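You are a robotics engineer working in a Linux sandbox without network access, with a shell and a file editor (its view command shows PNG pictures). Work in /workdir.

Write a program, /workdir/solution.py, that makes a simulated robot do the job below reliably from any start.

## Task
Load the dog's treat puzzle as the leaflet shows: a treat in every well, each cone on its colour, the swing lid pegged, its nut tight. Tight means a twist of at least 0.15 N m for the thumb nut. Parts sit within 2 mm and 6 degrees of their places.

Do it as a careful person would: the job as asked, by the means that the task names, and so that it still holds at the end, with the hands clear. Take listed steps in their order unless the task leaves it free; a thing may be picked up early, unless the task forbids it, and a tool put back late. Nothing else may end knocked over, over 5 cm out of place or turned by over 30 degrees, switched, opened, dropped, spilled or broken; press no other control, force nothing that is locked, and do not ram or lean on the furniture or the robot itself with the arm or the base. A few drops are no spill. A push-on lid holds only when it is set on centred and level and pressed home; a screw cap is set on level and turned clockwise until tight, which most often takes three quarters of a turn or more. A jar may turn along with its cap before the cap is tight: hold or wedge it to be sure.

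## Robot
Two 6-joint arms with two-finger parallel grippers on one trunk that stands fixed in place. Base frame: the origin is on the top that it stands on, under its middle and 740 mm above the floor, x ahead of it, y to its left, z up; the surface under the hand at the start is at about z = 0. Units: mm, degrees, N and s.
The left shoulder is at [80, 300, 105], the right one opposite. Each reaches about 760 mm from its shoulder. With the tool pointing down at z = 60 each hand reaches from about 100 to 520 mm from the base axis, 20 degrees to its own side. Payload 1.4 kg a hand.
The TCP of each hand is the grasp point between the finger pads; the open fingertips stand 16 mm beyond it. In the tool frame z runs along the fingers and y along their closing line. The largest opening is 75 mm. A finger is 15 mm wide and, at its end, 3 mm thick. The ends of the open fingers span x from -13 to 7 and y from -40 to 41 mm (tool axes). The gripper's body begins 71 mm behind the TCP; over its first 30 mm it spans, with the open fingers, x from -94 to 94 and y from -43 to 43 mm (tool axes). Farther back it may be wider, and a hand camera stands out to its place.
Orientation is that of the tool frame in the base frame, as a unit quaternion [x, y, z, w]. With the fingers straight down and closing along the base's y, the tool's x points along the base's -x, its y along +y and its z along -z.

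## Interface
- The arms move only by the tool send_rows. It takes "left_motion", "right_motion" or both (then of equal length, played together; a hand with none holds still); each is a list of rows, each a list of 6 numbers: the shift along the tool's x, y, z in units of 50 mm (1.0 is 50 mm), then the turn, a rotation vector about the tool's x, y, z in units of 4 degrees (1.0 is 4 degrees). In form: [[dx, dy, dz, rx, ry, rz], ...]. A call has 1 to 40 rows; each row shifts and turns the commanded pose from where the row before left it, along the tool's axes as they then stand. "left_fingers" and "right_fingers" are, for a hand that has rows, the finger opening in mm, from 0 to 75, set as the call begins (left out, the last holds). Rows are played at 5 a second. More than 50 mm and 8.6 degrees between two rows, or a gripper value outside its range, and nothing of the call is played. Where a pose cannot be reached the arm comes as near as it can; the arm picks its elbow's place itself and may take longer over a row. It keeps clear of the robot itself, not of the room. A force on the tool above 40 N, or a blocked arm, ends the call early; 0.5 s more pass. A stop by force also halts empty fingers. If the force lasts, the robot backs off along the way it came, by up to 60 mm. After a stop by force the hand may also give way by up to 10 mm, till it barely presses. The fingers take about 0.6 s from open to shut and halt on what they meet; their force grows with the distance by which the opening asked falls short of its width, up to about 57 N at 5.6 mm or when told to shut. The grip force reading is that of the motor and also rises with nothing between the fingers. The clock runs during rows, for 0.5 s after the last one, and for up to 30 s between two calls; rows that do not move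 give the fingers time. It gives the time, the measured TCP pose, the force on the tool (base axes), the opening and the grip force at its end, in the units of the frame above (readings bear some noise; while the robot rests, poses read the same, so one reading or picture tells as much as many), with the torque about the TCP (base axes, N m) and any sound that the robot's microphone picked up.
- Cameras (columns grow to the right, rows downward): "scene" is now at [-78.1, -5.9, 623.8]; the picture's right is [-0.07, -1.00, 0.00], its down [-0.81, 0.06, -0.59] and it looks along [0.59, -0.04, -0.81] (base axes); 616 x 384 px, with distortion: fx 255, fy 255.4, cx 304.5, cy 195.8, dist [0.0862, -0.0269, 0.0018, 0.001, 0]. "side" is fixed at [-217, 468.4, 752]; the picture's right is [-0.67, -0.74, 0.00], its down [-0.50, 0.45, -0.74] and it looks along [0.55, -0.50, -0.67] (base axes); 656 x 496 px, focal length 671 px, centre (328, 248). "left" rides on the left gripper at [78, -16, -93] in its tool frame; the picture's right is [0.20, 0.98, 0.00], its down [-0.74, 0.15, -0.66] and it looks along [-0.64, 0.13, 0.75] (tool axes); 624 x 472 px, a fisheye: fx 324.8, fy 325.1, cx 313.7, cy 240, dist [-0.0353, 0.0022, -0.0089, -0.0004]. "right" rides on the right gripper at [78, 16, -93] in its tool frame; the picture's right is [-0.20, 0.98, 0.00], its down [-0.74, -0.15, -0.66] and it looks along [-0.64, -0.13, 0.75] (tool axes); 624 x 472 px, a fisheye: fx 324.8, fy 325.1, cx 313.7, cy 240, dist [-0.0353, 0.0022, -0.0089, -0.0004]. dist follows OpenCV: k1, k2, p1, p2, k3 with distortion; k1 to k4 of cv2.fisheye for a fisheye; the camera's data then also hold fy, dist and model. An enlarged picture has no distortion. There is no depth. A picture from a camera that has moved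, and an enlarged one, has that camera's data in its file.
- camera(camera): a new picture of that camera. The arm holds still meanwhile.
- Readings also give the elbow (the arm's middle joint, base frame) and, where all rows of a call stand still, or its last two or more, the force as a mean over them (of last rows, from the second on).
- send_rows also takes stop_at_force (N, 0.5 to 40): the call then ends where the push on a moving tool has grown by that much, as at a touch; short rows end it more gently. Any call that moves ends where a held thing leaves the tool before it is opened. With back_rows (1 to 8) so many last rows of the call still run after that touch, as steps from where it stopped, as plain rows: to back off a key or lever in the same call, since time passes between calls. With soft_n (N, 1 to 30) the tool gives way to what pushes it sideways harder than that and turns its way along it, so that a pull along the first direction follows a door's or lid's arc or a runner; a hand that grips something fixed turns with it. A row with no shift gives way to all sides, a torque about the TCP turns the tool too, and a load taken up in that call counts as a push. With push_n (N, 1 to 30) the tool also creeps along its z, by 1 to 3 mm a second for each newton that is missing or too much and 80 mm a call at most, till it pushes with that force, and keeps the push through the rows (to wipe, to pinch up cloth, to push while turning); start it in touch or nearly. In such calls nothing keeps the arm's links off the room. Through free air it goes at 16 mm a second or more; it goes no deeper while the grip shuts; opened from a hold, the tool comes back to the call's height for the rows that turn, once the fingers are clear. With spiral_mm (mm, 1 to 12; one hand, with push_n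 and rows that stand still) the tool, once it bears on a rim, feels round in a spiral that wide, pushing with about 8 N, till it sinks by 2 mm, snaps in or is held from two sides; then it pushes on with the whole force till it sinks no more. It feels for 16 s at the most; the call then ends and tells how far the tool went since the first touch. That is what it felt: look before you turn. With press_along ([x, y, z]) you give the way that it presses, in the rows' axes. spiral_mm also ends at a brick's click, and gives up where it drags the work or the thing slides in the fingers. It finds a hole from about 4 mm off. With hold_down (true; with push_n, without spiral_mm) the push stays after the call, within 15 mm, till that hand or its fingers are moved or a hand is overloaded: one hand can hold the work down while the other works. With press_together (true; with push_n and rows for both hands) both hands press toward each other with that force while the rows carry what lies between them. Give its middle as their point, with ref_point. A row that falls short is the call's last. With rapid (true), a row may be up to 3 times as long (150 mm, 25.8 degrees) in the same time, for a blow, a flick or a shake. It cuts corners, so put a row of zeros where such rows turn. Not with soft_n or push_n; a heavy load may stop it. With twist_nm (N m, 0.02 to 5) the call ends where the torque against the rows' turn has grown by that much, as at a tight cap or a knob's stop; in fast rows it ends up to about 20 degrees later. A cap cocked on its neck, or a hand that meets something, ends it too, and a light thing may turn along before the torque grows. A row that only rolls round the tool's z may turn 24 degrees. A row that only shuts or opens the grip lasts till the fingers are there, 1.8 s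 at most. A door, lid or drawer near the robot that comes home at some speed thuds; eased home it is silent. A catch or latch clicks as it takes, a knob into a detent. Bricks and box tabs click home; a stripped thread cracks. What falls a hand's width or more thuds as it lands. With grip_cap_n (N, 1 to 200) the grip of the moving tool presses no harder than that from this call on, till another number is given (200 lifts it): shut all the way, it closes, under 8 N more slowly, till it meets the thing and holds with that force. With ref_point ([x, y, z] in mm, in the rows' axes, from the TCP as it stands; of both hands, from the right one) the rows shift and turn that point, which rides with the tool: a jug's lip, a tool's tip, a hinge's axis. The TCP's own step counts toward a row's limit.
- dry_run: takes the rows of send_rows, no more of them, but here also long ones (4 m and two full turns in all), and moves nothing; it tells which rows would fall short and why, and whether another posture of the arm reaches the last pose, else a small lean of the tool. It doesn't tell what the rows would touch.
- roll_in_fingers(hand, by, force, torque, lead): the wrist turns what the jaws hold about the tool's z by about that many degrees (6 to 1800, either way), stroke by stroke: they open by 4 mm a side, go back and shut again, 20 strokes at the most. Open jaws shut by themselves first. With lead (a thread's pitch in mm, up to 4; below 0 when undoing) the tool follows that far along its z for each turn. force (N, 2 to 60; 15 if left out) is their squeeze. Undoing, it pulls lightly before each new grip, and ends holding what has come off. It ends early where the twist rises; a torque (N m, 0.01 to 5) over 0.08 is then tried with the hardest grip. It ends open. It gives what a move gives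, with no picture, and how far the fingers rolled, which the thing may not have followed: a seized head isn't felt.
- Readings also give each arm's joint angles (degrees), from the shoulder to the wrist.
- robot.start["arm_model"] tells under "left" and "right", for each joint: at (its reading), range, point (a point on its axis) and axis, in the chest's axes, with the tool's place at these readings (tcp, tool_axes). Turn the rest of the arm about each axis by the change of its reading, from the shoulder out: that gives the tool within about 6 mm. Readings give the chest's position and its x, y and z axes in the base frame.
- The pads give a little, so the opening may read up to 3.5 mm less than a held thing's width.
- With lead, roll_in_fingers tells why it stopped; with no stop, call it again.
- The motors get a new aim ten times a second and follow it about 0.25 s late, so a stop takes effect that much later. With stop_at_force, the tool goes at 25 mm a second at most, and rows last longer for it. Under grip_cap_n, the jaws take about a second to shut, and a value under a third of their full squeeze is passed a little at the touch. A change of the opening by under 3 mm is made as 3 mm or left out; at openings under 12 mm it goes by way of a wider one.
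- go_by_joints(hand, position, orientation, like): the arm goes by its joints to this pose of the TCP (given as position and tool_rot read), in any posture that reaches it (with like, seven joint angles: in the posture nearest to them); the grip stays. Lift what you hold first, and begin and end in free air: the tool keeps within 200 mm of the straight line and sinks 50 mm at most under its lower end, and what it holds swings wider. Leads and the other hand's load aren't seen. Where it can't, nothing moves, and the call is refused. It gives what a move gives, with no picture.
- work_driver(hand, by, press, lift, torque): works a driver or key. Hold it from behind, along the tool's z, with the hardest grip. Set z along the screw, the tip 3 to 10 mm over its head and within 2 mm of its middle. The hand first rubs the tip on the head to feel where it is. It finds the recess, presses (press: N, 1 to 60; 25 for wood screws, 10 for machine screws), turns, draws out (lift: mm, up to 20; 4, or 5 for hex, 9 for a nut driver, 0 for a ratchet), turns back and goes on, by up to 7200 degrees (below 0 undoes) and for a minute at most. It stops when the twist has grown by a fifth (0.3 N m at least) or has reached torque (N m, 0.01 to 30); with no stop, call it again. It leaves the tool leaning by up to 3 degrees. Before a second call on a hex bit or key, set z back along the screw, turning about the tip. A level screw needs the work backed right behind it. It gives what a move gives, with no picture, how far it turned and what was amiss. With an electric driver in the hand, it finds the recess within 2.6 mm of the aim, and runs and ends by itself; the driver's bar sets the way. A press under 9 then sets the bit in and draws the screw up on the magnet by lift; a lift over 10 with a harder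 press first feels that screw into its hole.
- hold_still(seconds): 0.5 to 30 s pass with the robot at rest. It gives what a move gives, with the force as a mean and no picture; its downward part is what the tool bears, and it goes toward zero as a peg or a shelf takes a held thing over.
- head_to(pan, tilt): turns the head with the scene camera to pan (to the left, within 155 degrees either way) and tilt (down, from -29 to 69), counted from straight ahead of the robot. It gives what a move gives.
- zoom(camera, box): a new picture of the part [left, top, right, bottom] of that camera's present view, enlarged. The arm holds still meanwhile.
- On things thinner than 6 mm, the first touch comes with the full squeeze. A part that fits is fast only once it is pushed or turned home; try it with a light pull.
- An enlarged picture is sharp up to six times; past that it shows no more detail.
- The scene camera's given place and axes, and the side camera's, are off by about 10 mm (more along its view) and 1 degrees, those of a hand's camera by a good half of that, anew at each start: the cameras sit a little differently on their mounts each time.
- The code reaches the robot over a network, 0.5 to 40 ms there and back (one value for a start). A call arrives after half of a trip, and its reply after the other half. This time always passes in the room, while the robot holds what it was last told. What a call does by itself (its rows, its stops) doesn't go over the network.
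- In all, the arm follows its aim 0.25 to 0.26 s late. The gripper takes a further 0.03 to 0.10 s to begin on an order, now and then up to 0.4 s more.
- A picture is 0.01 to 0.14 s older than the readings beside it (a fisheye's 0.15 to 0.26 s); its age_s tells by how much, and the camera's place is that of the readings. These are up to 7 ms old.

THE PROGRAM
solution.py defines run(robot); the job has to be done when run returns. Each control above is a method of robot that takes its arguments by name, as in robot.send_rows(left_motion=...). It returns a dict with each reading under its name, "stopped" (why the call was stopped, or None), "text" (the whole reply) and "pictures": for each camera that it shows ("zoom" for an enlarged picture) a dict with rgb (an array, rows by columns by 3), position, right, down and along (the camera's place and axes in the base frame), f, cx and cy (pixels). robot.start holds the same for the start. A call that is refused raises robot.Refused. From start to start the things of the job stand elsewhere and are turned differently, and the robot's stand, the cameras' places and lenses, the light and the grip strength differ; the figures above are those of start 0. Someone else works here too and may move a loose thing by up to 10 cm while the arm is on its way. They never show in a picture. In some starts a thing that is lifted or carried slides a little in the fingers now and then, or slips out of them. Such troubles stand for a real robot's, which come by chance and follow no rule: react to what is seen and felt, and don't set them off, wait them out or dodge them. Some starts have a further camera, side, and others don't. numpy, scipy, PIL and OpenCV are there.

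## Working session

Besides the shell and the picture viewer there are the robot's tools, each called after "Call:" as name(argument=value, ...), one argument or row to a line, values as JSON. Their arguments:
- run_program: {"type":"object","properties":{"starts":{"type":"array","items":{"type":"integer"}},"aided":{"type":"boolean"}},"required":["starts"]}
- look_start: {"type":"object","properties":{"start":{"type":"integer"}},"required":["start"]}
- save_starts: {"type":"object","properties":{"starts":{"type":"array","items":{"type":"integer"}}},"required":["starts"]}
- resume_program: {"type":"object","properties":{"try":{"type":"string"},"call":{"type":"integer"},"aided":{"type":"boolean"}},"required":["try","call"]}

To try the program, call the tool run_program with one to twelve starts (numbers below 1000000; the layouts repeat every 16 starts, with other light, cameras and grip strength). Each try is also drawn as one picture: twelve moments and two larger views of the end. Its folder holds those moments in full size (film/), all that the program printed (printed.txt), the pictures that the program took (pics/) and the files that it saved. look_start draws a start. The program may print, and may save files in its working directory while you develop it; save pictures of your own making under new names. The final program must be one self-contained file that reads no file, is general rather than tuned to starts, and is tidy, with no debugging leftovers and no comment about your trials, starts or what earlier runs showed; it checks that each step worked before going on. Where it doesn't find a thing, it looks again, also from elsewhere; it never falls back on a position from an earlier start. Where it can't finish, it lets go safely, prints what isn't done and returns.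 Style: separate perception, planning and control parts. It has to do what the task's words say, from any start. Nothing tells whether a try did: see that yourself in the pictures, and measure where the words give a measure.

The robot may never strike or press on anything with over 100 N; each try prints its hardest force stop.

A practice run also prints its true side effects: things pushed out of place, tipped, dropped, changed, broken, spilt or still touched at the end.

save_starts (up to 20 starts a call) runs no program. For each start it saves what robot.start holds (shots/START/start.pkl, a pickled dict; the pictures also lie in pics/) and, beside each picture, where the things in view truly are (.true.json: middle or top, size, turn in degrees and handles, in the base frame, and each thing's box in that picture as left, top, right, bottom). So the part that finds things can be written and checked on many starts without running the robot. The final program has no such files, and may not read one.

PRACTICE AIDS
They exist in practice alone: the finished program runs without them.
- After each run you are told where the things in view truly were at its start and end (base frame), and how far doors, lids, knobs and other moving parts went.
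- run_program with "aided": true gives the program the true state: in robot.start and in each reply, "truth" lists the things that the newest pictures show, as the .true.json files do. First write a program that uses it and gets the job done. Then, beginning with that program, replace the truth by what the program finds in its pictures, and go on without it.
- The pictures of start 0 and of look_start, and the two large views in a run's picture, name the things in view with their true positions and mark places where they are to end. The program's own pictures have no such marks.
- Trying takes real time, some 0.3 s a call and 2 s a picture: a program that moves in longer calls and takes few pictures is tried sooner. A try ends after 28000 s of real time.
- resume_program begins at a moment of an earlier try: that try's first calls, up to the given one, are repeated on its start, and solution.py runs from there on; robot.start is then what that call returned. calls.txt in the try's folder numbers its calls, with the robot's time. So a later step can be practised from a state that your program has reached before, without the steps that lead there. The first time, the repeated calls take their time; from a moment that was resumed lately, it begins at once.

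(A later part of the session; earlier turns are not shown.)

```bash
cd /workdir && cat prog/c_perception.py
```

```text
# ======================================================================================================================
# Perception
# ======================================================================================================================

# hue, its tolerance, the least saturation and the usual one
COLOURS = {"blue": (212, 16, 0.22, 0.55), "red": (2, 11, 0.33, 0.75), "yellow": (46, 11, 0.48, 0.85),
           "green": (125, 32, 0.2, 0.62), "brown": (25, 7, 0.44, 0.6), "orange": (24, 9, 0.55, 0.87),
           "purple": (270, 28, 0.25, 0.62), "teal": (180, 14, 0.3, 0.78)}
CONTRASTS = {"red": (1, 0, -1), "yellow": (0.7, 0.3, -1), "green": (0, 1, -1)}
SAMPLE = 0.5


class View:
    """A picture with its lens and its camera's pose."""

    def __init__(self, picture):
        self.image = np.asarray(picture["rgb"], np.float32)
        self.focal = np.array([picture["f"], picture.get("fy", picture["f"])], float)
        self.centre = np.array([picture["cx"], picture["cy"]]) - 0.5
        self.fisheye = picture.get("model") == "fisheye"
        self.distortion = picture.get("dist")
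        self.pose = pose_of([picture["right"], picture["down"], picture["along"]], picture["position"])
        self.size = np.array(self.image.shape[1::-1])

    @property
    def eye(self):
        return self.pose[:3, 3]

    def _bend(self, xy):
        if self.distortion is None:
            return xy
        if self.fisheye:
            square = np.minimum(norm(xy), 1.45)[..., None] ** 2
            return xy * np.polyval([*self.distortion[3::-1], 1], square)
        k1, k2, p1, p2, k3 = self.distortion
        square = np.minimum(norm(xy) ** 2, 3)[..., None]
        return xy * np.polyval([k3, k2, k1, 1], square) + square * [p2, p1] + 2 * xy * (xy @ [p2, p1])[..., None]

    def pixels(self, points):
        local = (np.asarray(points, float) - self.eye) @ self.pose[:3, :3]
        if self.fisheye:
            xy = unit(local[..., :2]) * np.arctan2(norm(local[..., :2]), local[..., 2])[..., None]
        else:
            xy = np.clip(local[..., :2] / np.maximum(local[..., 2:], 1e-6), -9, 9)
        return self._bend(xy) * self.focal + self.centre

    def rays(self, pixels):
        bent = (np.asarray(pixels, float) - self.centre) / self.focal
        xy = bent.copy()
        for _ in range(15):
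            xy += 0.8 * (bent - self._bend(xy))
        depth = np.ones_like(xy[..., :1])
        if self.fisheye:
            xy, depth = unit(xy) * np.sin(norm(xy))[..., None], np.cos(norm(xy))[..., None]
        return unit(np.concatenate([xy, depth], -1)) @ self.pose[:3, :3].T

    def on_level(self, pixels, z):
        rays = self.rays(pixels)
        return self.eye + rays * ((z - self.eye[2]) / np.minimum(rays[..., 2:], -1e-3))

    def scale(self, point):
        """Pixels per mm at a point."""
        return self.focal[0] / norm(point - self.eye)

    def inside(self, pixels, border=5):
        return np.all((pixels > border) & (pixels < self.size - 1 - border), -1)

    def sample(self, pixels):
        at = pixels.astype(np.float32)
        return cv2.remap(self.image, at[..., 0], at[..., 1], cv2.INTER_LINEAR)

    def cover(self, solids, grow=0):
        """The mask of what convex solids cover, grown by so many pixels."""
        mask = np.zeros(self.image.shape[:2], np.uint8)
        for solid in solids:
            cv2.fillConvexPoly(mask, cv2.convexHull(np.round(self.pixels(solid)).astype(np.int32)), 1)
        return cv2.dilate(mask, np.ones((2 * grow + 1,) * 2, np.uint8)) > 0


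def hsv(rgb):
    return np.moveaxis(cv2.cvtColor(np.asarray(rgb, np.float32) / 255, cv2.COLOR_RGB2HSV), -1, 0)


def likeness(rgb, colour):
    """From 0 to 1, how much each pixel is of that colour."""
    hue, saturation, value = hsv(rgb)
    if colour == "black":
        return ramp(value, 0.3, 0.2) * ramp(value * saturation, 0.1, 0.06)
    middle, width, least, _ = COLOURS[colour]
    return (ramp(abs(wrap(hue - middle)), width + 3, width - 3) * ramp(saturation, least - 0.05, least + 0.05)
            * ramp(value, 0.04, 0.09))


# ---------------------------------------------------------------------------------------------- models fitted to edges

def ahead(rows, pixels):
    return np.roll(rows, -round(pixels / SAMPLE), axis=1)


def slope(rows):
    return gaussian_filter1d(rows, 0.85 / SAMPLE, axis=1, order=1) / SAMPLE


def outline_strength(rows, colour):
    """How steep and how credible an edge from the colour out to anything else is, along each row of pixels."""
    if colour == "black":
        steep = slope(rows).mean(2)
        return steep, steep / (rows.mean(2) + 15) / 0.04, ramp(np.ptp(ahead(rows, -3), axis=2), 30, 18)
    hue, saturation, value = hsv(gaussian_filter1d(rows, 0.8 / SAMPLE, axis=1))
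    middle, _, _, usual = COLOURS[colour]
    off = abs(saturation * value / (value + 0.02) * np.exp(1j * np.radians(hue - middle)) / usual - 1)
    steep = norm(slope(rows))
    return (steep, steep / (rows.mean(2) + 25) / 0.04,
            ramp(ahead(off, 2.5) - ahead(off, -2.5), 0.08, 0.25) * ramp(ahead(off, -2.5), 1.0, 0.75))


def circle_strength(rows, colour, feature):
    """The same for an edge from a hole or a printed ring out to a top of the colour."""
    like = likeness(rows, colour)
    bright = rows[..., 2 if colour == "blue" else 0]
    if feature == "hole":
        steep, inner = slope(bright), like if colour == "blue" else np.ones_like(like)
    else:
        steep, inner = -slope(rows @ np.float32(CONTRASTS[feature])), np.maximum(likeness(rows, feature), 0.6 * (1 - like))
    return steep, steep / (ahead(bright, 2.5) + 10) / 0.05, ahead(like, 2.5) * ahead(inner, -2)


def find_edges(view, pixels, normals, reach, strength):
    """How far along each normal the best edge lies, and whether there is one."""
    steps = np.arange(-reach - 4, reach + 4.01, SAMPLE)
    line = pixels[:, None] + normals[:, None] * steps[:, None]
    across = normals[:, None, ::-1] * [-0.8, 0.8]
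    steep, contrast, gate = strength(sum(view.sample(line + k * across) for k in (-1, 0, 1)) / 3)
    before, after = ahead(steep, -SAMPLE), ahead(steep, SAMPLE)
    score = np.minimum(contrast, 1 + 0.03 * contrast) * gate * ((steep >= before) & (steep > after))
    score = score * (abs(steps) <= reach) * (1 - 0.4 * abs(steps) / reach)
    best = np.arange(len(pixels)), score.argmax(1)
    between = 0.5 * (before - after)[best] / np.minimum((before - 2 * steep + after)[best], -1e-6)
    return steps[best[1]] + SAMPLE * np.clip(between, -1, 1), score[best] > 0.3


def outline(view, pose, solids, count=130):
    """Points on the outline of convex solids, each with a neighbour along it and one toward the inside."""
    eye = apply(inv(pose), view.eye)
    forward = unit(view.pose[:3, 2] @ pose[:3, :3] + unit(solids[0].mean(0) - eye))
    right = unit(np.cross(view.pose[:3, 1] @ pose[:3, :3], forward))

    def flat(points):
        local = (points - eye) @ np.array([right, np.cross(forward, right), forward]).T
        return np.float32(1000 * local[:, :2] / np.maximum(local[:, 2:], 1))

    hulls = [solid[cv2.convexHull(flat(solid), returnPoints=False).ravel()] for solid in solids]
    out = []
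    for hull in hulls:
        loop = np.vstack([hull, hull[:1]])
        run = np.r_[0, np.cumsum(norm(np.diff(flat(loop), axis=0)))]
        at = (np.arange(count) + 0.5) / count * run[-1]
        edge = np.searchsorted(run, at) - 1
        along = loop[edge + 1] - loop[edge]
        points = loop[edge] + along * ((at - run[edge]) / np.diff(run)[edge])[:, None]
        free = np.ones(count, bool)
        for other in (flat(other) for other in hulls if other is not hull):
            free &= [cv2.pointPolygonTest(other, point.tolist(), True) < -2 for point in flat(points)]
        out.append(np.stack([points, points + 0.1 * unit(along), points + 0.02 * (hull.mean(0) - points)])[:, free])
    return np.concatenate(out, 1)


def circle(x, y, z, radius):
    """The same three sets of points for a circle; with a radius below 0 its outside counts as the inside."""
    out = lathed([(1, 0)], int(20 + abs(radius)))
    points = out * abs(radius) + [x, y, z]
    return np.stack([points, points + 0.1 * np.cross(UP, out), points - 0.1 * np.sign(radius) * out])


def match_edges(view, kind, pose, reach, hidden=None):
    """Model points with the pixel and normal of the edge found for each, and how many were looked for."""
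    groups = [(circle(*where), partial(circle_strength, colour=kind.colour, feature=feature))
              for *where, feature in kind.circles]
    if kind.solids:
        groups.append((outline(view, pose, kind.solids), partial(outline_strength, colour=kind.colour)))
    found, sought = [np.zeros((0, 7))], 0
    for points, strength in groups:
        pixels, along, inward = view.pixels(apply(pose, points))
        normals = unit((along - pixels)[:, ::-1] * [1, -1])
        normals *= np.sign(np.sum(normals * (pixels - inward), 1))[:, None]
        seen = view.inside(pixels)
        if hidden is not None:
            seen[seen] = ~hidden[tuple(np.round(pixels[seen]).astype(int).T[::-1])]
        if seen.any():
            offset, there = find_edges(view, pixels[seen], normals[seen], reach, strength)
            found.append(np.c_[points[0, seen], pixels[seen] + offset[:, None] * normals[seen], normals[seen]][there])
            sought += seen.sum()
    return np.vstack(found), sought


@dataclass
class Fit:
    pose: np.ndarray
    edges: int      # edge points that agree with the pose
    share: float    # their share of those looked for


def fit(view, kind, guess, spread, reach, hidden=None, pivot=None):
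    """Moves a model from the guess onto the picture's edges, looking for them up to reach mm away.

    The spreads hold for shifts along and turns about the axes of the pivot, by default the model's middle."""
    pivot = guess @ shift(0, 0, kind.height / 2) if pivot is None else pivot
    scale = view.scale(pivot[:3, 3])
    local, x = inv(pivot) @ guess, np.zeros(6)
    for reach in np.geomspace(max(2.5, reach * scale), 2.5, 2 + int(1.5 * np.log2(max(2, reach * scale)))):
        found, sought = match_edges(view, kind, pivot @ nudge(x) @ local, reach, hidden)

        def misses(x):
            return np.sum((view.pixels(apply(pivot @ nudge(x) @ local, found[:, :3])) - found[:, 3:5]) * found[:, 5:], 1)

        x, left = solve(misses, spread, scale=0.4 * reach, start=x, rounds=4)
    edges = int(np.sum(abs(left) < max(0.8, 0.25 * scale)))
    return Fit(pivot @ nudge(x) @ local, edges, edges / max(sought, 1))


# ------------------------------------------------------------------------------------------------ searching the table

class Plan:
    """A picture as seen from above on one level, within a box (x from, x to, y from, y to)."""
    CELL = 2.5

    def __init__(self, view, box, z):
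        self.z = z
        self.x, self.y = np.meshgrid(np.arange(*box[:2], self.CELL), np.arange(*box[2:], self.CELL), indexing="ij")
        pixels = view.pixels(np.dstack([self.x, self.y, np.full_like(self.x, z)]))
        self.image, self.seen = view.sample(pixels), view.inside(pixels)

    def within(self, pose, size):
        local = apply(inv(pose), np.dstack([self.x, self.y, self.x * 0]))
        return np.all(abs(local[..., :2]) < np.divide(size, 2), -1)

    def search(self, layers, template, radius, yaws, allowed=True):
        """The pose at which template(u, v), one weight for each layer, scores best."""
        half = int(radius / self.CELL)
        grid = np.dstack(np.mgrid[-half:half + 1, -half:half + 1]) * self.CELL
        layers = [np.pad(np.float32(layer * self.seen), half) for layer in layers]
        best = None, -np.inf
        for yaw in yaws:
            weights = template(*np.moveaxis(grid @ about("z", yaw)[:2, :2], -1, 0))
            score = sum(cv2.matchTemplate(layer, np.float32(weight), cv2.TM_CCORR) for layer, weight in zip(layers, weights))
            at = np.unravel_index(np.where(allowed, score, -np.inf).argmax(), score.shape)
            if score[at] > best[1]:
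                best = shift(self.x[at], self.y[at], self.z) @ about("z", yaw), score[at]
        return best[0]


def search_board(view, box):
    plan = Plan(view, box, BOARD_TOP)
    blue, brightness = likeness(plan.image, "blue"), plan.image[..., 2]
    holes = blue * ramp(brightness / (cv2.morphologyEx(brightness, cv2.MORPH_CLOSE, np.ones((17, 17))) + 1), 0.8, 0.55)
    pale = (1 - blue) * ramp(plan.image[..., 0], 50, 90) * ramp(np.ptp(plan.image, axis=2) / (plan.image.max(2) + 1), 0.5, 0.4)

    def template(u, v):
        top = (abs(u) < BOARD_SIZE[0] / 2) & (abs(v) < BOARD_SIZE[1] / 2)
        wells = sum(np.hypot(u - x, v - y) < WELL_RADIUS for x, y in WELLS)
        lid = (abs(u) < 110) & (abs(v - STUD[1]) < 22)
        return [0.15 * top, -0.25 * top, wells, 0.3 * lid,
                *(5.0 * (abs(np.hypot(u - x, v - y) - 25.5) < 3.5) for x, y in RINGS.values())]

    layers = [blue, pale, holes, likeness(plan.image, "orange"), *(likeness(plan.image, colour) for colour in RINGS)]
    return plan.search([cv2.GaussianBlur(layer, (0, 0), 1) for layer in layers], template, 148, np.arange(0, 360, 6))


def search_furniture(view, box, board):
    """The middle of the leaflet's foot, its x pointing away from the robot, and the two trays."""
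    plan = Plan(view, box, TRAY_RIM / 2)
    light = cv2.GaussianBlur(np.log(plan.image.mean(2) + 15), (0, 0), 0.7)
    along_x, along_y = np.gradient(light)
    clear = ~plan.within(board @ shift(0, 0, -BOARD_TOP), np.add(BOARD_SIZE, 30))
    busy = ramp(np.hypot(along_x, along_y), 0.01, 0.06) * clear
    ink = clear * ramp(cv2.morphologyEx(light, cv2.MORPH_BLACKHAT, np.ones((9, 9))), 0.1, 0.4)
    pictured = clear * likeness(plan.image, "blue")

    def sheet(u, v):
        wide = abs(v) < LEAFLET_WIDTH / 2
        return [10.0 * wide * (abs(u) < 3), wide * (u > 10) * (u < 150) - 1.0 * wide * (u < 0) * (u > -25),
                wide * (u > 15) * (u < 130) * 0.5 - 2.0 * wide * (u < 5) * (u > -100)]

    leaflet = plan.search([ramp(along_x, 0.005, 0.04) * clear, ink, pictured], sheet, 250, np.arange(-20, 21, 2),
                          (plan.x > board[0, 3]) & (abs(plan.y) < 400))
    busy *= ~plan.within(leaflet @ shift(250, 0, 0), (510, LEAFLET_WIDTH + 150))

    def rim(u, v):
        out = np.maximum(abs(u) - TRAY_SIZE[0] / 2, abs(v) - TRAY_SIZE[1] / 2)
        return [1.0 * (abs(out + 2) < 4) - 0.5 * (abs(abs(out + 2) - 13) < 4)]

    trays = []
    for _ in range(2):
        trays.append(plan.search([busy], rim, 200, np.arange(0, 180, 2), (plan.x > 150) & (plan.x < 520)))
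        busy *= ~plan.within(trays[-1], np.add(TRAY_SIZE, 10))
    return leaflet, trays


def find_parts(view, kind, level):
    """Rough poses of the patches with a kind's colour and size, each with its agreement; level(point) is the floor."""
    mask = np.uint8(likeness(cv2.GaussianBlur(view.image, (0, 0), 1), kind.colour) > 0.5)
    _, labels, patches, centres = cv2.connectedComponentsWithStats(cv2.morphologyEx(mask, cv2.MORPH_OPEN, np.ones((3, 3))))
    body = kind.solids[0]
    found = []
    for label, (left, top, wide, high, area) in enumerate(patches):
        if label == 0 or area < 25 or not view.inside(np.array([[left, top], [left + wide, top + high]]), 0).all():
            continue
        rows, columns = np.nonzero(labels[top:top + high, left:left + wide] == label)
        hull = cv2.convexHull(np.float32(np.c_[columns + left, rows + top]))
        floor = level(view.on_level(centres[label], body[:, 2].mean()))
        footprint = np.float32(view.on_level(hull[:, 0], floor + body[:, 2].mean())[:, :2])
        if np.ptp(footprint, axis=0).max() > 400:
            continue
        (x, y), (length, width), yaw = cv2.minAreaRect(footprint)
        pose = shift(x, y, floor) @ about("z", yaw if length > width else yaw + 90)
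        expected = cv2.convexHull(np.float32(view.pixels(apply(pose, body))))
        overlap, spanned = cv2.intersectConvexConvex(expected, hull)[0], cv2.contourArea(hull) + 1
        agreement = overlap / (spanned + cv2.contourArea(expected) - overlap) * min(1, area / spanned)
        if agreement > 0.45:
            found.append((agreement, pose))
    return found


def locate_board(view, guess, spread, hidden=None):
    """The board's pose, near the guess or else up to 150 mm from it; None if the picture doesn't show it."""
    result = fit(view, BOARD, guess, spread, 6, hidden)
    if result.share < 0.45 or result.edges < 50:
        x, y = guess[:2, 3]
        result = fit(view, BOARD, search_board(view, (x - 290, x + 290, y - 290, y + 290)), spread, 10, hidden)
        result = fit(view, BOARD, result.pose, spread, 3, hidden) if spread[2] > 5 else result
    return result.pose if result.share >= 0.3 and result.edges >= 50 else None


def locate_part(view, kind, guesses, spread, reach, hidden=None, pivot=None):
    """The best fit from any of the guesses; None if none of them is convincing."""
    if kind is NUT:
        guesses = [guess @ about("z", angle) for guess in guesses for angle in (0, 15, -15)]
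    best = max((fit(view, kind, guess, spread, reach, hidden, pivot) for guess in guesses),
               key=lambda result: result.share * result.edges)
    return best.pose if best.share >= 0.5 and best.edges >= 20 else None


def find_fingertips(views, mount):
    """The pixels of the open fingertips, from pictures of one hand camera with different backgrounds."""
    brightest = np.max([cv2.GaussianBlur(view.image.max(2), (0, 0), 0.6) for view in views], 0)
    tool, fine, half = views[0].pose @ inv(mount), 4, 48
    tips = []
    for side in (-1, 1):
        guess, beyond = views[0].pixels(apply(tool, [[0, side * 38.5, 16], [0, side * 38.5, 17]]))
        outward, corner = unit(beyond - guess), np.round(guess).astype(int) - half
        patch = brightest[corner[1]:corner[1] + 2 * half, corner[0]:corner[0] + 2 * half]
        patch = cv2.resize(patch, None, fx=fine, fy=fine, interpolation=cv2.INTER_CUBIC)
        _, labels, sizes, _ = cv2.connectedComponentsWithStats(np.uint8(patch < np.percentile(patch, [4, 75]).mean()))
        finger = (np.argwhere(labels == 1 + sizes[1:, 4].argmax())[:, ::-1] + 0.5) / fine - 0.5 + corner
        end = np.sort(finger @ outward)[-6:].mean()
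        middle = finger[finger @ outward > end - 3].mean(0)
        tips.append(middle + outward * (end - middle @ outward))
    return np.array(tips)
```

```bash
cd /workdir && cat prog/d_planning.py
```

```text
# ======================================================================================================================
# Planning
# ======================================================================================================================

DOWN = about("y", 180.0)
FINGERTIP = 16.0        # beyond the TCP
BITE = 6.0              # from the fingertips up to where they meet a part's axis
JAW_PLAY = 5.0          # on each side of a part that is to be taken
TRAVEL_HEIGHT = 84.0    # of the lowest point of the hand and its load
JOINT_MARGIN = 8.0
SIGHTINGS = 7           # looks at the board that calibrate an arm
RELAY_COST = 2.0        # of setting a part down on its way
TILTS = np.arange(-70, 71, 5)


class Kinematics:
    """One arm: a swivel, three pitch joints, a wrist yaw and a roll, with the errors that calibration has found."""

    def __init__(self, start, side):
        model, chest = start["arm_model"][side], np.array(start["chest position"])
        real = [i for i, axis in enumerate(model["axis"]) if any(axis)]
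        self.zero = np.array(model["at"])[real]
        self.limits = np.array(model["range"])[real]
        self.points = np.array(model["point"])[real] + chest
        self.axes = unit(np.array(model["axis"])[real])
        self.tool = pose_of(model["tool_axes"], model["tcp"] + chest)
        self.base = self.points[0] * [1, 1, 0]
        square = np.r_[0, self.zero[1:4], 90, 0]
        square[3] += rotation_of(DOWN @ inv(self.forward(square)))[1]
        links = self._links(square)
        self.points = np.array([apply(link, point) for link, point in zip(links, self.points)])
        self.axes = np.array([link[:3, :3] @ axis for link, axis in zip(links, self.axes)])
        self.tool, self.zero = links[-1] @ self.tool, square
        self.offsets, self.stand, self.camera_slip = np.zeros(6), np.eye(4), np.eye(4)

    def _links(self, joints):
        links, pose = [], np.eye(4)
        for point, axis, angle in zip(self.points, self.axes, np.moveaxis(joints - self.zero, -1, 0)):
            pose = pose @ shift(point) @ turn(np.multiply.outer(angle, axis)) @ shift(-point)
            links.append(pose)
        return links

    def forward(self, joints):
        """The tool's pose as the robot reads it."""
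        return self._links(joints)[-1] @ self.tool

    def inverse(self, poses):
        """Elbow-up joint angles for poses as the robot reads them; out of reach, the elbow is past its limit."""
        wrist = np.r_[self.points[5, :2], self.points[4, 2]]
        motion = poses.reshape(-1, 4, 4) @ inv(self.tool)
        at = apply(motion, wrist[None])[:, 0] - self.base
        swivel = np.degrees(np.arctan2(at[:, 1], at[:, 0]))
        pitch, yaw, roll = Rotation.from_matrix((about("z", -swivel) @ motion)[:, :3, :3]).as_euler("YXZ", True).T
        shoulder, elbow, knuckle, centre = (np.vstack([self.points[1:4], wrist]) - self.base) @ [1, 0, -1j]
        upper, fore = elbow - shoulder, knuckle - elbow
        span = norm(at[:, :2]) - 1j * at[:, 2] - (centre - knuckle) * np.exp(1j * np.radians(pitch)) - shoulder
        bend = np.arccos(np.clip((abs(span) ** 2 - abs(upper) ** 2 - abs(fore) ** 2) / (2 * abs(upper * fore)), -1, 1))
        bend -= np.angle(fore / upper)
        lift = np.angle(span / (upper + fore * np.exp(1j * bend)))
        lift, bend = np.degrees(lift), np.degrees(bend)
        turns = np.stack([swivel, lift, bend, pitch - lift - bend, yaw, roll], 1)
        return (self.zero + turns * np.sign(self.axes.sum(1))).reshape(poses.shape[:-2] + (6,))

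    def pose(self, joints):
        """Where the tool truly is."""
        return self.stand @ self.forward(joints + self.offsets)

    def joints(self, poses):
        return self.inverse(inv(self.stand) @ poses) - self.offsets

    def camera(self, joints, reported):
        return self.pose(joints) @ inv(self.forward(joints)) @ reported @ self.camera_slip

    def margin(self, joints):
        return np.minimum(joints - self.limits[:, 0], self.limits[:, 1] - joints).min(-1) - JOINT_MARGIN

    def bearing(self, poses):
        offset = poses[..., :3, 3] - self.base
        return np.degrees(np.arctan2(offset[..., 1], offset[..., 0]))

    def polar(self, bearing, radius, z, heading=0.0, tilt=0.0):
        """Tool poses around the arm's foot; a positive tilt points the fingers away from it."""
        return (shift(self.base + UP * z) @ about("z", bearing) @ shift(radius, 0, 0)
                @ about("z", heading) @ about("y", -tilt) @ DOWN)

    def calibrate(self, sightings, tip_rays):
        """Fits the errors to (joints, reported camera, board in the camera's frame) and to the rays of the fingertips.

        Returns the board's pose and the misfit, which is about 1 when all is well."""
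        joints, reported, boards = (np.array(column) for column in zip(*sightings))
        first = levelled(reported[0] @ boards[0])
        mount = inv(self.forward(joints[0])) @ reported[0]
        noise = np.outer(norm(boards[:, :3, 3]) / 200, [0.4, 0.4, 0.4, 0.12, 0.12, 0.12])

        def adopt(x):
            self.offsets, self.camera_slip = x[:6], nudge(x[6:12])
            self.stand = shift(self.base + UP * x[12]) @ turn([x[13], x[14], 0]) @ shift(-self.base)
            return first @ nudge([x[15], x[16], 0, 0, 0, x[17]])

        def misses(x):
            error = inv(adopt(x)) @ self.camera(joints, reported) @ boards
            tips = apply(inv(mount @ self.camera_slip), [[4 + x[18], side * (39.3 + x[19]), FINGERTIP] for side in (-1, 1)])
            return np.r_[(np.c_[error[:, :3, 3], rotation_of(error)] / noise).ravel(), np.cross(tips, tip_rays).ravel() / 0.2]

        x, left = solve(misses, [2] * 6 + [5, 5, 9] + [0.7] * 3 + [4, 1, 1, 50, 50, 10, 0.5, 0.4])
        return adopt(x), np.sqrt(np.mean(left ** 2))


# ---------------------------------------------------------------------------------------------------------- obstacles

def finger(side, opening):
    """Corners of one finger in the tool's frame."""
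    return np.array([[x, side * (opening / 2 + y), FINGERTIP - up]
                     for up, back, front, thick in ((0, -4.5, 4.5, 2.5), (8, -8, 6, 4), (20, -13, 7, 7), (36, -16, 10, 16), (55, -20, 14, 27))
                     for x in (back, (back + front) / 2, front) for y in (0, thick)])


def hand_points(opening):
    body = [[x, y, -71] for x in (-94, -47, 0, 47) for y in (-43, 0, 43)]
    camera = [[94, y, z] for y in (-30, 0, 30) for z in (-75, -105)]
    wrist = [[x, y, z] for x, y in ((-90, 0), (-44, 42), (-44, -42)) for z in (-130, -200)]
    return np.vstack([finger(-1, opening), finger(1, opening), body, camera, wrist])


def block(pose, size, top, corner=0.0):
    """An upright prism with a rounded rectangle as its footprint."""
    return [*pose[:2, 3], np.radians(yaw_of(pose)), size[0] / 2 - corner, size[1] / 2 - corner, corner, top]


def post(point, radius, top):
    return block(shift(point), (2 * radius, 2 * radius), top, radius)


def clearance(points, blocks):
    """For each set of points, its least distance from the blocks; below 0 inside one."""
    least = np.full(points.shape[:-2], 50.0)
    for x, y, yaw, half_length, half_width, corner, top in blocks:
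        local = (points[..., 0] - x + 1j * (points[..., 1] - y)) * np.exp(-1j * yaw)
        u, v = abs(local.real) - half_length, abs(local.imag) - half_width
        aside = np.hypot(np.maximum(u, 0), np.maximum(v, 0)) + np.minimum(np.maximum(u, v), 0) - corner
        least = np.minimum(least, np.maximum(aside, points[..., 2] - top).min(-1))
    return least


@dataclass(eq=False)
class Place:
    """Where a part belongs, in the frame of the board."""
    kind: Kind
    xy: tuple
    seat: float         # height of the part's foot when it is home
    entry: float        # and where it may first touch on its way there
    release: float      # and where the fingers let go
    filled: bool = False

    def pose(self, board, z=None):
        return board @ shift(*self.xy, self.seat if z is None else z)


def leaflet_steps():
    """The places to be filled, step by step as the leaflet shows them."""
    lid, spacer = LID.height, LID.height + SPACER.height
    return [[Place(TREAT, xy, -WELL_DEPTH, 0, 1 - TREAT.grip) for xy in WELLS],
            [Place(LID, STUD, 0, STUD_HEIGHT, 0)],
            [Place(PEG, xy, lid - PEG_SHANK, lid, lid - PEG_SHANK) for xy in PEG_HOLES],
            [Place(SPACER, STUD, lid, STUD_HEIGHT, lid)],
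            [Place(NUT, STUD, spacer, STUD_HEIGHT, spacer)],
            [Place(CONES[colour], xy, -CONE_SPIGOT, 0, -CONE_SPIGOT) for colour, xy in RINGS.items()]]


@dataclass
class Table:
    """What is known of the things on the table."""
    feet: list
    places: list
    board: np.ndarray = None
    leaflet: np.ndarray = None
    trays: list = field(default_factory=list)
    loose: list = field(default_factory=list)

    def level(self, point):
        surfaces = [(self.board, BOARD_SIZE, BOARD_TOP)] + [(tray, TRAY_SIZE, TRAY_FLOOR) for tray in self.trays]
        return next((z for pose, size, z in surfaces if np.all(abs(apply(inv(pose), point)[:2]) < np.divide(size, 2))), 0.0)

    def may_be_loose(self, thing):
        """False for what is printed on the leaflet, belongs to the robot or is already in its place."""
        printed = apply(inv(self.leaflet), thing.middle)
        if printed[0] > 0 and abs(printed[1]) < LEAFLET_WIDTH / 2 + 0.4 * printed[0] or not -30 < thing.middle[0] < 580:
            return False
        if min(norm(thing.middle[:2] - foot[:2]) for foot in [*self.feet, 0 * UP]) < 62:
            return False
        return not any(place.filled and place.kind is thing.kind
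                       and norm(gap(place.pose(self.board), thing.pose)[:2]) < 28 for place in self.places)

    def walls(self):
        """What the hand cannot pass over: the head's mast, the arms' feet and the leaning leaflet."""
        return [post([0, 0, 0], 28, 900), *(post(foot, 58, 200) for foot in self.feet),
                *(block(self.leaflet @ shift(150 + 0.42 * z, 0, 0), (300, LEAFLET_WIDTH + 30), z + 30) for z in range(0, 270, 30))]

    def blocks(self, without=None):
        out = self.walls() + [post([0, 0, 0], 48, 60), *(block(shift(foot - [8, 0, 0]), (70, 205), 5) for foot in self.feet),
                              block(self.board, BOARD_SIZE, BOARD_TOP, 15),
                              post(apply(self.board, [*STUD, 0]), 4, BOARD_TOP + STUD_HEIGHT)]
        length, width = TRAY_SIZE
        for tray in self.trays:
            out.append(block(tray, TRAY_SIZE, TRAY_FLOOR - 2))
            for side in (-1, 1):
                out.append(block(tray @ shift(side * (length / 2 - 2), 0, 0), (4, width), TRAY_RIM))
                out.append(block(tray @ shift(0, side * (width / 2 - 2), 0), (length, 4), TRAY_RIM))
        placed = [Thing(place.kind, place.pose(self.board)) for place in self.places if place.filled]
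        for thing in self.loose + placed:
            if thing is not without:
                size = np.ptp(thing.kind.points, axis=0)[:2]
                top = apply(thing.pose, thing.kind.points)[:, 2].max()
                out.append(block(thing.pose, size, top, 12) if thing.kind is LID else post(thing.middle, size[0] / 2, top))
        return out


# ------------------------------------------------------------------------------------------------------------- grasps

def headings(kind):
    return about("z", np.arange(0, 360, kind.period or 15))


def grasps(kind):
    """Tool poses in the part's frame, by tilt about the closing line and by heading."""
    meet = shift(np.outer(kind.grip + BITE + 5 * abs(np.sin(np.radians(TILTS))), UP))
    return headings(kind)[None] @ (meet @ about("y", TILTS) @ DOWN @ shift(0, 0, BITE - FINGERTIP))[:, None]


def rate(arm, tools, opening, blocks, rise):
    """A cost for each tool pose, from which the hand must also be able to rise straight; infinite if it won't do."""
    margin = np.minimum(arm.margin(arm.joints(tools)), arm.margin(arm.joints(shift(0, 0, rise) @ tools)))
    usable = (margin > 0) & (abs(tools[..., 2, 1]) < 0.3)
    cost = np.full(margin.shape, np.inf)
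    poses = tools[usable]
    points = apply(poses, hand_points(opening))
    near = [b for b in blocks if norm(poses[:, :2, 3] - b[:2]).min(initial=1e9) < 260 + sum(b[3:6])]
    room = np.minimum(clearance(points[:, :FINGER_POINTS], near), clearance(points[:, FINGER_POINTS:], near) - 5)
    tilt = np.degrees(np.arccos(np.clip(-poses[:, 2, 2], -1, 1)))
    cost[usable] = ((tilt / 14) ** 2 + 0.5 * ramp(margin[usable], 8, 0) ** 2 + 0.3 * abs(arm.joints(poses)[:, 5] / 100) ** 2
                    + 1.5 * ramp(room, 8, 0) ** 2 + 3 * np.maximum(1 - room, 0))
    cost[usable] += np.where((room < -4) | (points[..., 2].min(1) < 0), np.inf, 0)
    return cost


FINGER_POINTS = 2 * len(finger(1, 0))


def rate_taking(arm, table, thing):
    return rate(arm, thing.pose @ grasps(thing.kind), thing.kind.width + 2 * JAW_PLAY, table.blocks(thing), 22)


def rate_placing(arm, table, place, holds, without=None):
    """The same for tool poses in the part's frame at a place; it is good to have the rings in the camera's view."""
    tools = place.pose(table.board, max(place.release, 0 if place.kind is TREAT else -np.inf)) @ holds
    cost = rate(arm, tools, place.kind.width + 6, table.blocks(without), place.entry - place.release + 6)
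    rings = apply(inv(tools), apply(table.board, [[*xy, 0] for xy in RINGS.values()]))
    return cost + 0.25 * ramp(rings[..., 0], 30, 70).sum(-1)


def free_spots(table, thing, count=40):
    """Poses on the bare table or in a tray where a part can be set down with room for the fingers around it."""
    kind = thing.kind
    if kind is PEG:
        return [place.pose(table.board) for place in table.places if place.kind is PEG and not place.filled]
    rim = kind.solids[0][::4] * [1, 1, 0]
    rim = np.vstack([rim + 16 * unit(rim), np.linspace(rim.min(0), rim.max(0), 9) * [1, 0, 0]]) + UP * (TRAY_FLOOR + 2)
    spots = np.array([shift(x, y, 0) @ about("z", yaw) for x in range(110, 440, 25) for y in range(-330, 331, 25)
                      for yaw in (range(0, 180, 30) if kind is LID else [0])])
    spots = spots[clearance(apply(spots, rim), table.blocks(thing)) > 0]
    farthest = np.max([norm(spots[:, :3, 3] - foot) for foot in table.feet], 0)
    return [shift(0, 0, table.level(spot[:3, 3])) @ spot for spot in spots[np.argsort(farthest)[:count]]]


@dataclass
class Move:
    """One arm takes a thing at one tilt and brings it to its place, or to a spot from where it can be taken better."""
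    cost: float
    side: str = None
    thing: Thing = None
    place: Place = None
    onward: np.ndarray = None     # by tilt, the cost of setting it down
    spot: np.ndarray = None


def plan_move(arms, table, places):
    """The best next move toward filling one of the places; None if no arm can do one."""
    best, by_spot = Move(np.inf), []
    things = [thing for thing in table.loose if any(thing.kind is place.kind for place in places)]
    taking = {(side, thing): rate_taking(arm, table, thing).min(1) for side, arm in arms.items() for thing in things}
    for place in places:
        placing = {side: rate_placing(arm, table, place, grasps(place.kind)).min(1) for side, arm in arms.items()}
        if place.kind is NUT:
            placing = {side: cost + (TILTS / 3) ** 2 for side, cost in placing.items()}
        for (side, thing), cost in taking.items():
            if thing.kind is place.kind:
                total = (cost + placing[side]).min() + thing.doubt
                best = min(best, Move(total, side, thing, place, placing[side]), key=lambda move: move.cost)
                by_spot.append((cost.min() + min(c.min() for c in placing.values()) + thing.doubt, side, thing, place, placing))
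    bound, side, thing, place, placing = min(by_spot, key=lambda entry: entry[0], default=[np.inf] * 5)
    if bound + RELAY_COST < best.cost:
        for spot in free_spots(table, thing):
            blocks = [b for b in table.blocks(thing)]
            there = {other: rate(arm, spot @ grasps(thing.kind), thing.kind.width + 2 * JAW_PLAY, blocks, 30).min(1)
                     for other, arm in arms.items()}
            total = ((taking[side, thing] + 0.5 * there[side]).min() + RELAY_COST + thing.doubt
                     + min((there[other] + placing[other]).min() for other in arms))
            best = min(best, Move(total, side, thing, place, there[side], spot), key=lambda move: move.cost)
    return best if np.isfinite(best.cost) else None


# -------------------------------------------------------------------------------------------------------------- paths

def between(first, last, count):
    return np.array([moved(first, gap(last, first) * k / count) for k in range(1, count + 1)])


def eased(arm, poses, points=None):
    """The poses tilted outward as far as the joints need, and raised till the points are at travelling height."""
    sideways = about("z", arm.bearing(poses))[:, :3, 1]
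    options = turn(-np.arange(0, 50, 1.5)[:, None, None] * sideways) @ poses
    options[..., :3, 3] = poses[:, :3, 3]
    if points is not None:
        options[..., 2, 3] += np.maximum(TRAVEL_HEIGHT - apply(options, points)[..., 2].min(-1), 0)
    return options[np.minimum(arm.margin(arm.joints(options)), -0.5).argmax(0), np.arange(len(poses))]


def plan_crossing(arm, first, last, points, walls):
    """Joint angles from one raised pose to another; the hand is drawn in on the way if a wall is in between."""
    best = None, -np.inf
    for radius in (None, 280, 168):
        drawn_in = [arm.polar(arm.bearing(end), radius, 125.0) for end in (first, last)] if radius else []
        stations = arm.joints(np.array([first, *drawn_in, last]))
        joints = np.vstack([np.linspace(a, b, 2 + int(abs(b - a).max() / 5))[1:] for a, b in zip(stations, stations[1:])])
        poses = eased(arm, arm.pose(joints), points)
        room = clearance(apply(poses, points), walls)
        shortfall = min(0, room.min() - min(10, *clearance(apply(np.array([first, last]), points), walls)) + 2)
        if shortfall > best[1]:
            best = arm.joints(poses), shortfall
    return best[0]


def plan_sightings(arm, lens, mount, table):
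    """Tool poses, as unlike each other as can be, from which the hand's camera sees the whole board."""
    poses = np.array([arm.polar(arm.bearing(table.board) + aside, radius, z, heading, tilt)
                      for aside in (-18, 0, 18) for radius in (200, 260, 320, 380, 430) for z in (105.0, 145.0)
                      for heading in (-75, -40, 0, 40, 75) for tilt in (-10, 5, 18)])
    poses = poses[(arm.margin(arm.joints(poses)) > 0) & (clearance(apply(poses, hand_points(75)), table.walls()) > 25)]
    wells = apply(table.board, [[*xy, 0] for xy in WELLS])
    shown = lens.inside(lens.pixels(apply(lens.pose @ inv(poses @ mount), wells)), 50).sum(1)
    slant = unit(apply(poses, mount[None, :3, 3])[:, 0] - table.board[:3, 3])[:, 2]
    quality = shown + 8 * np.minimum(slant, 0.7)
    poses = poses[quality >= min(quality.max() - 0.6, np.sort(quality)[-5 * SIGHTINGS:][0])]
    joints = arm.joints(poses) * [2, 1, 1, 1, 2, 0.5]
    chosen = [norm(joints - joints.mean(0)).argmin()]
    while len(chosen) < SIGHTINGS:
        chosen.append(norm(joints[:, None] - joints[chosen]).min(1).argmax())
    return poses[sorted(chosen, key=lambda i: joints[i, 5])]
```

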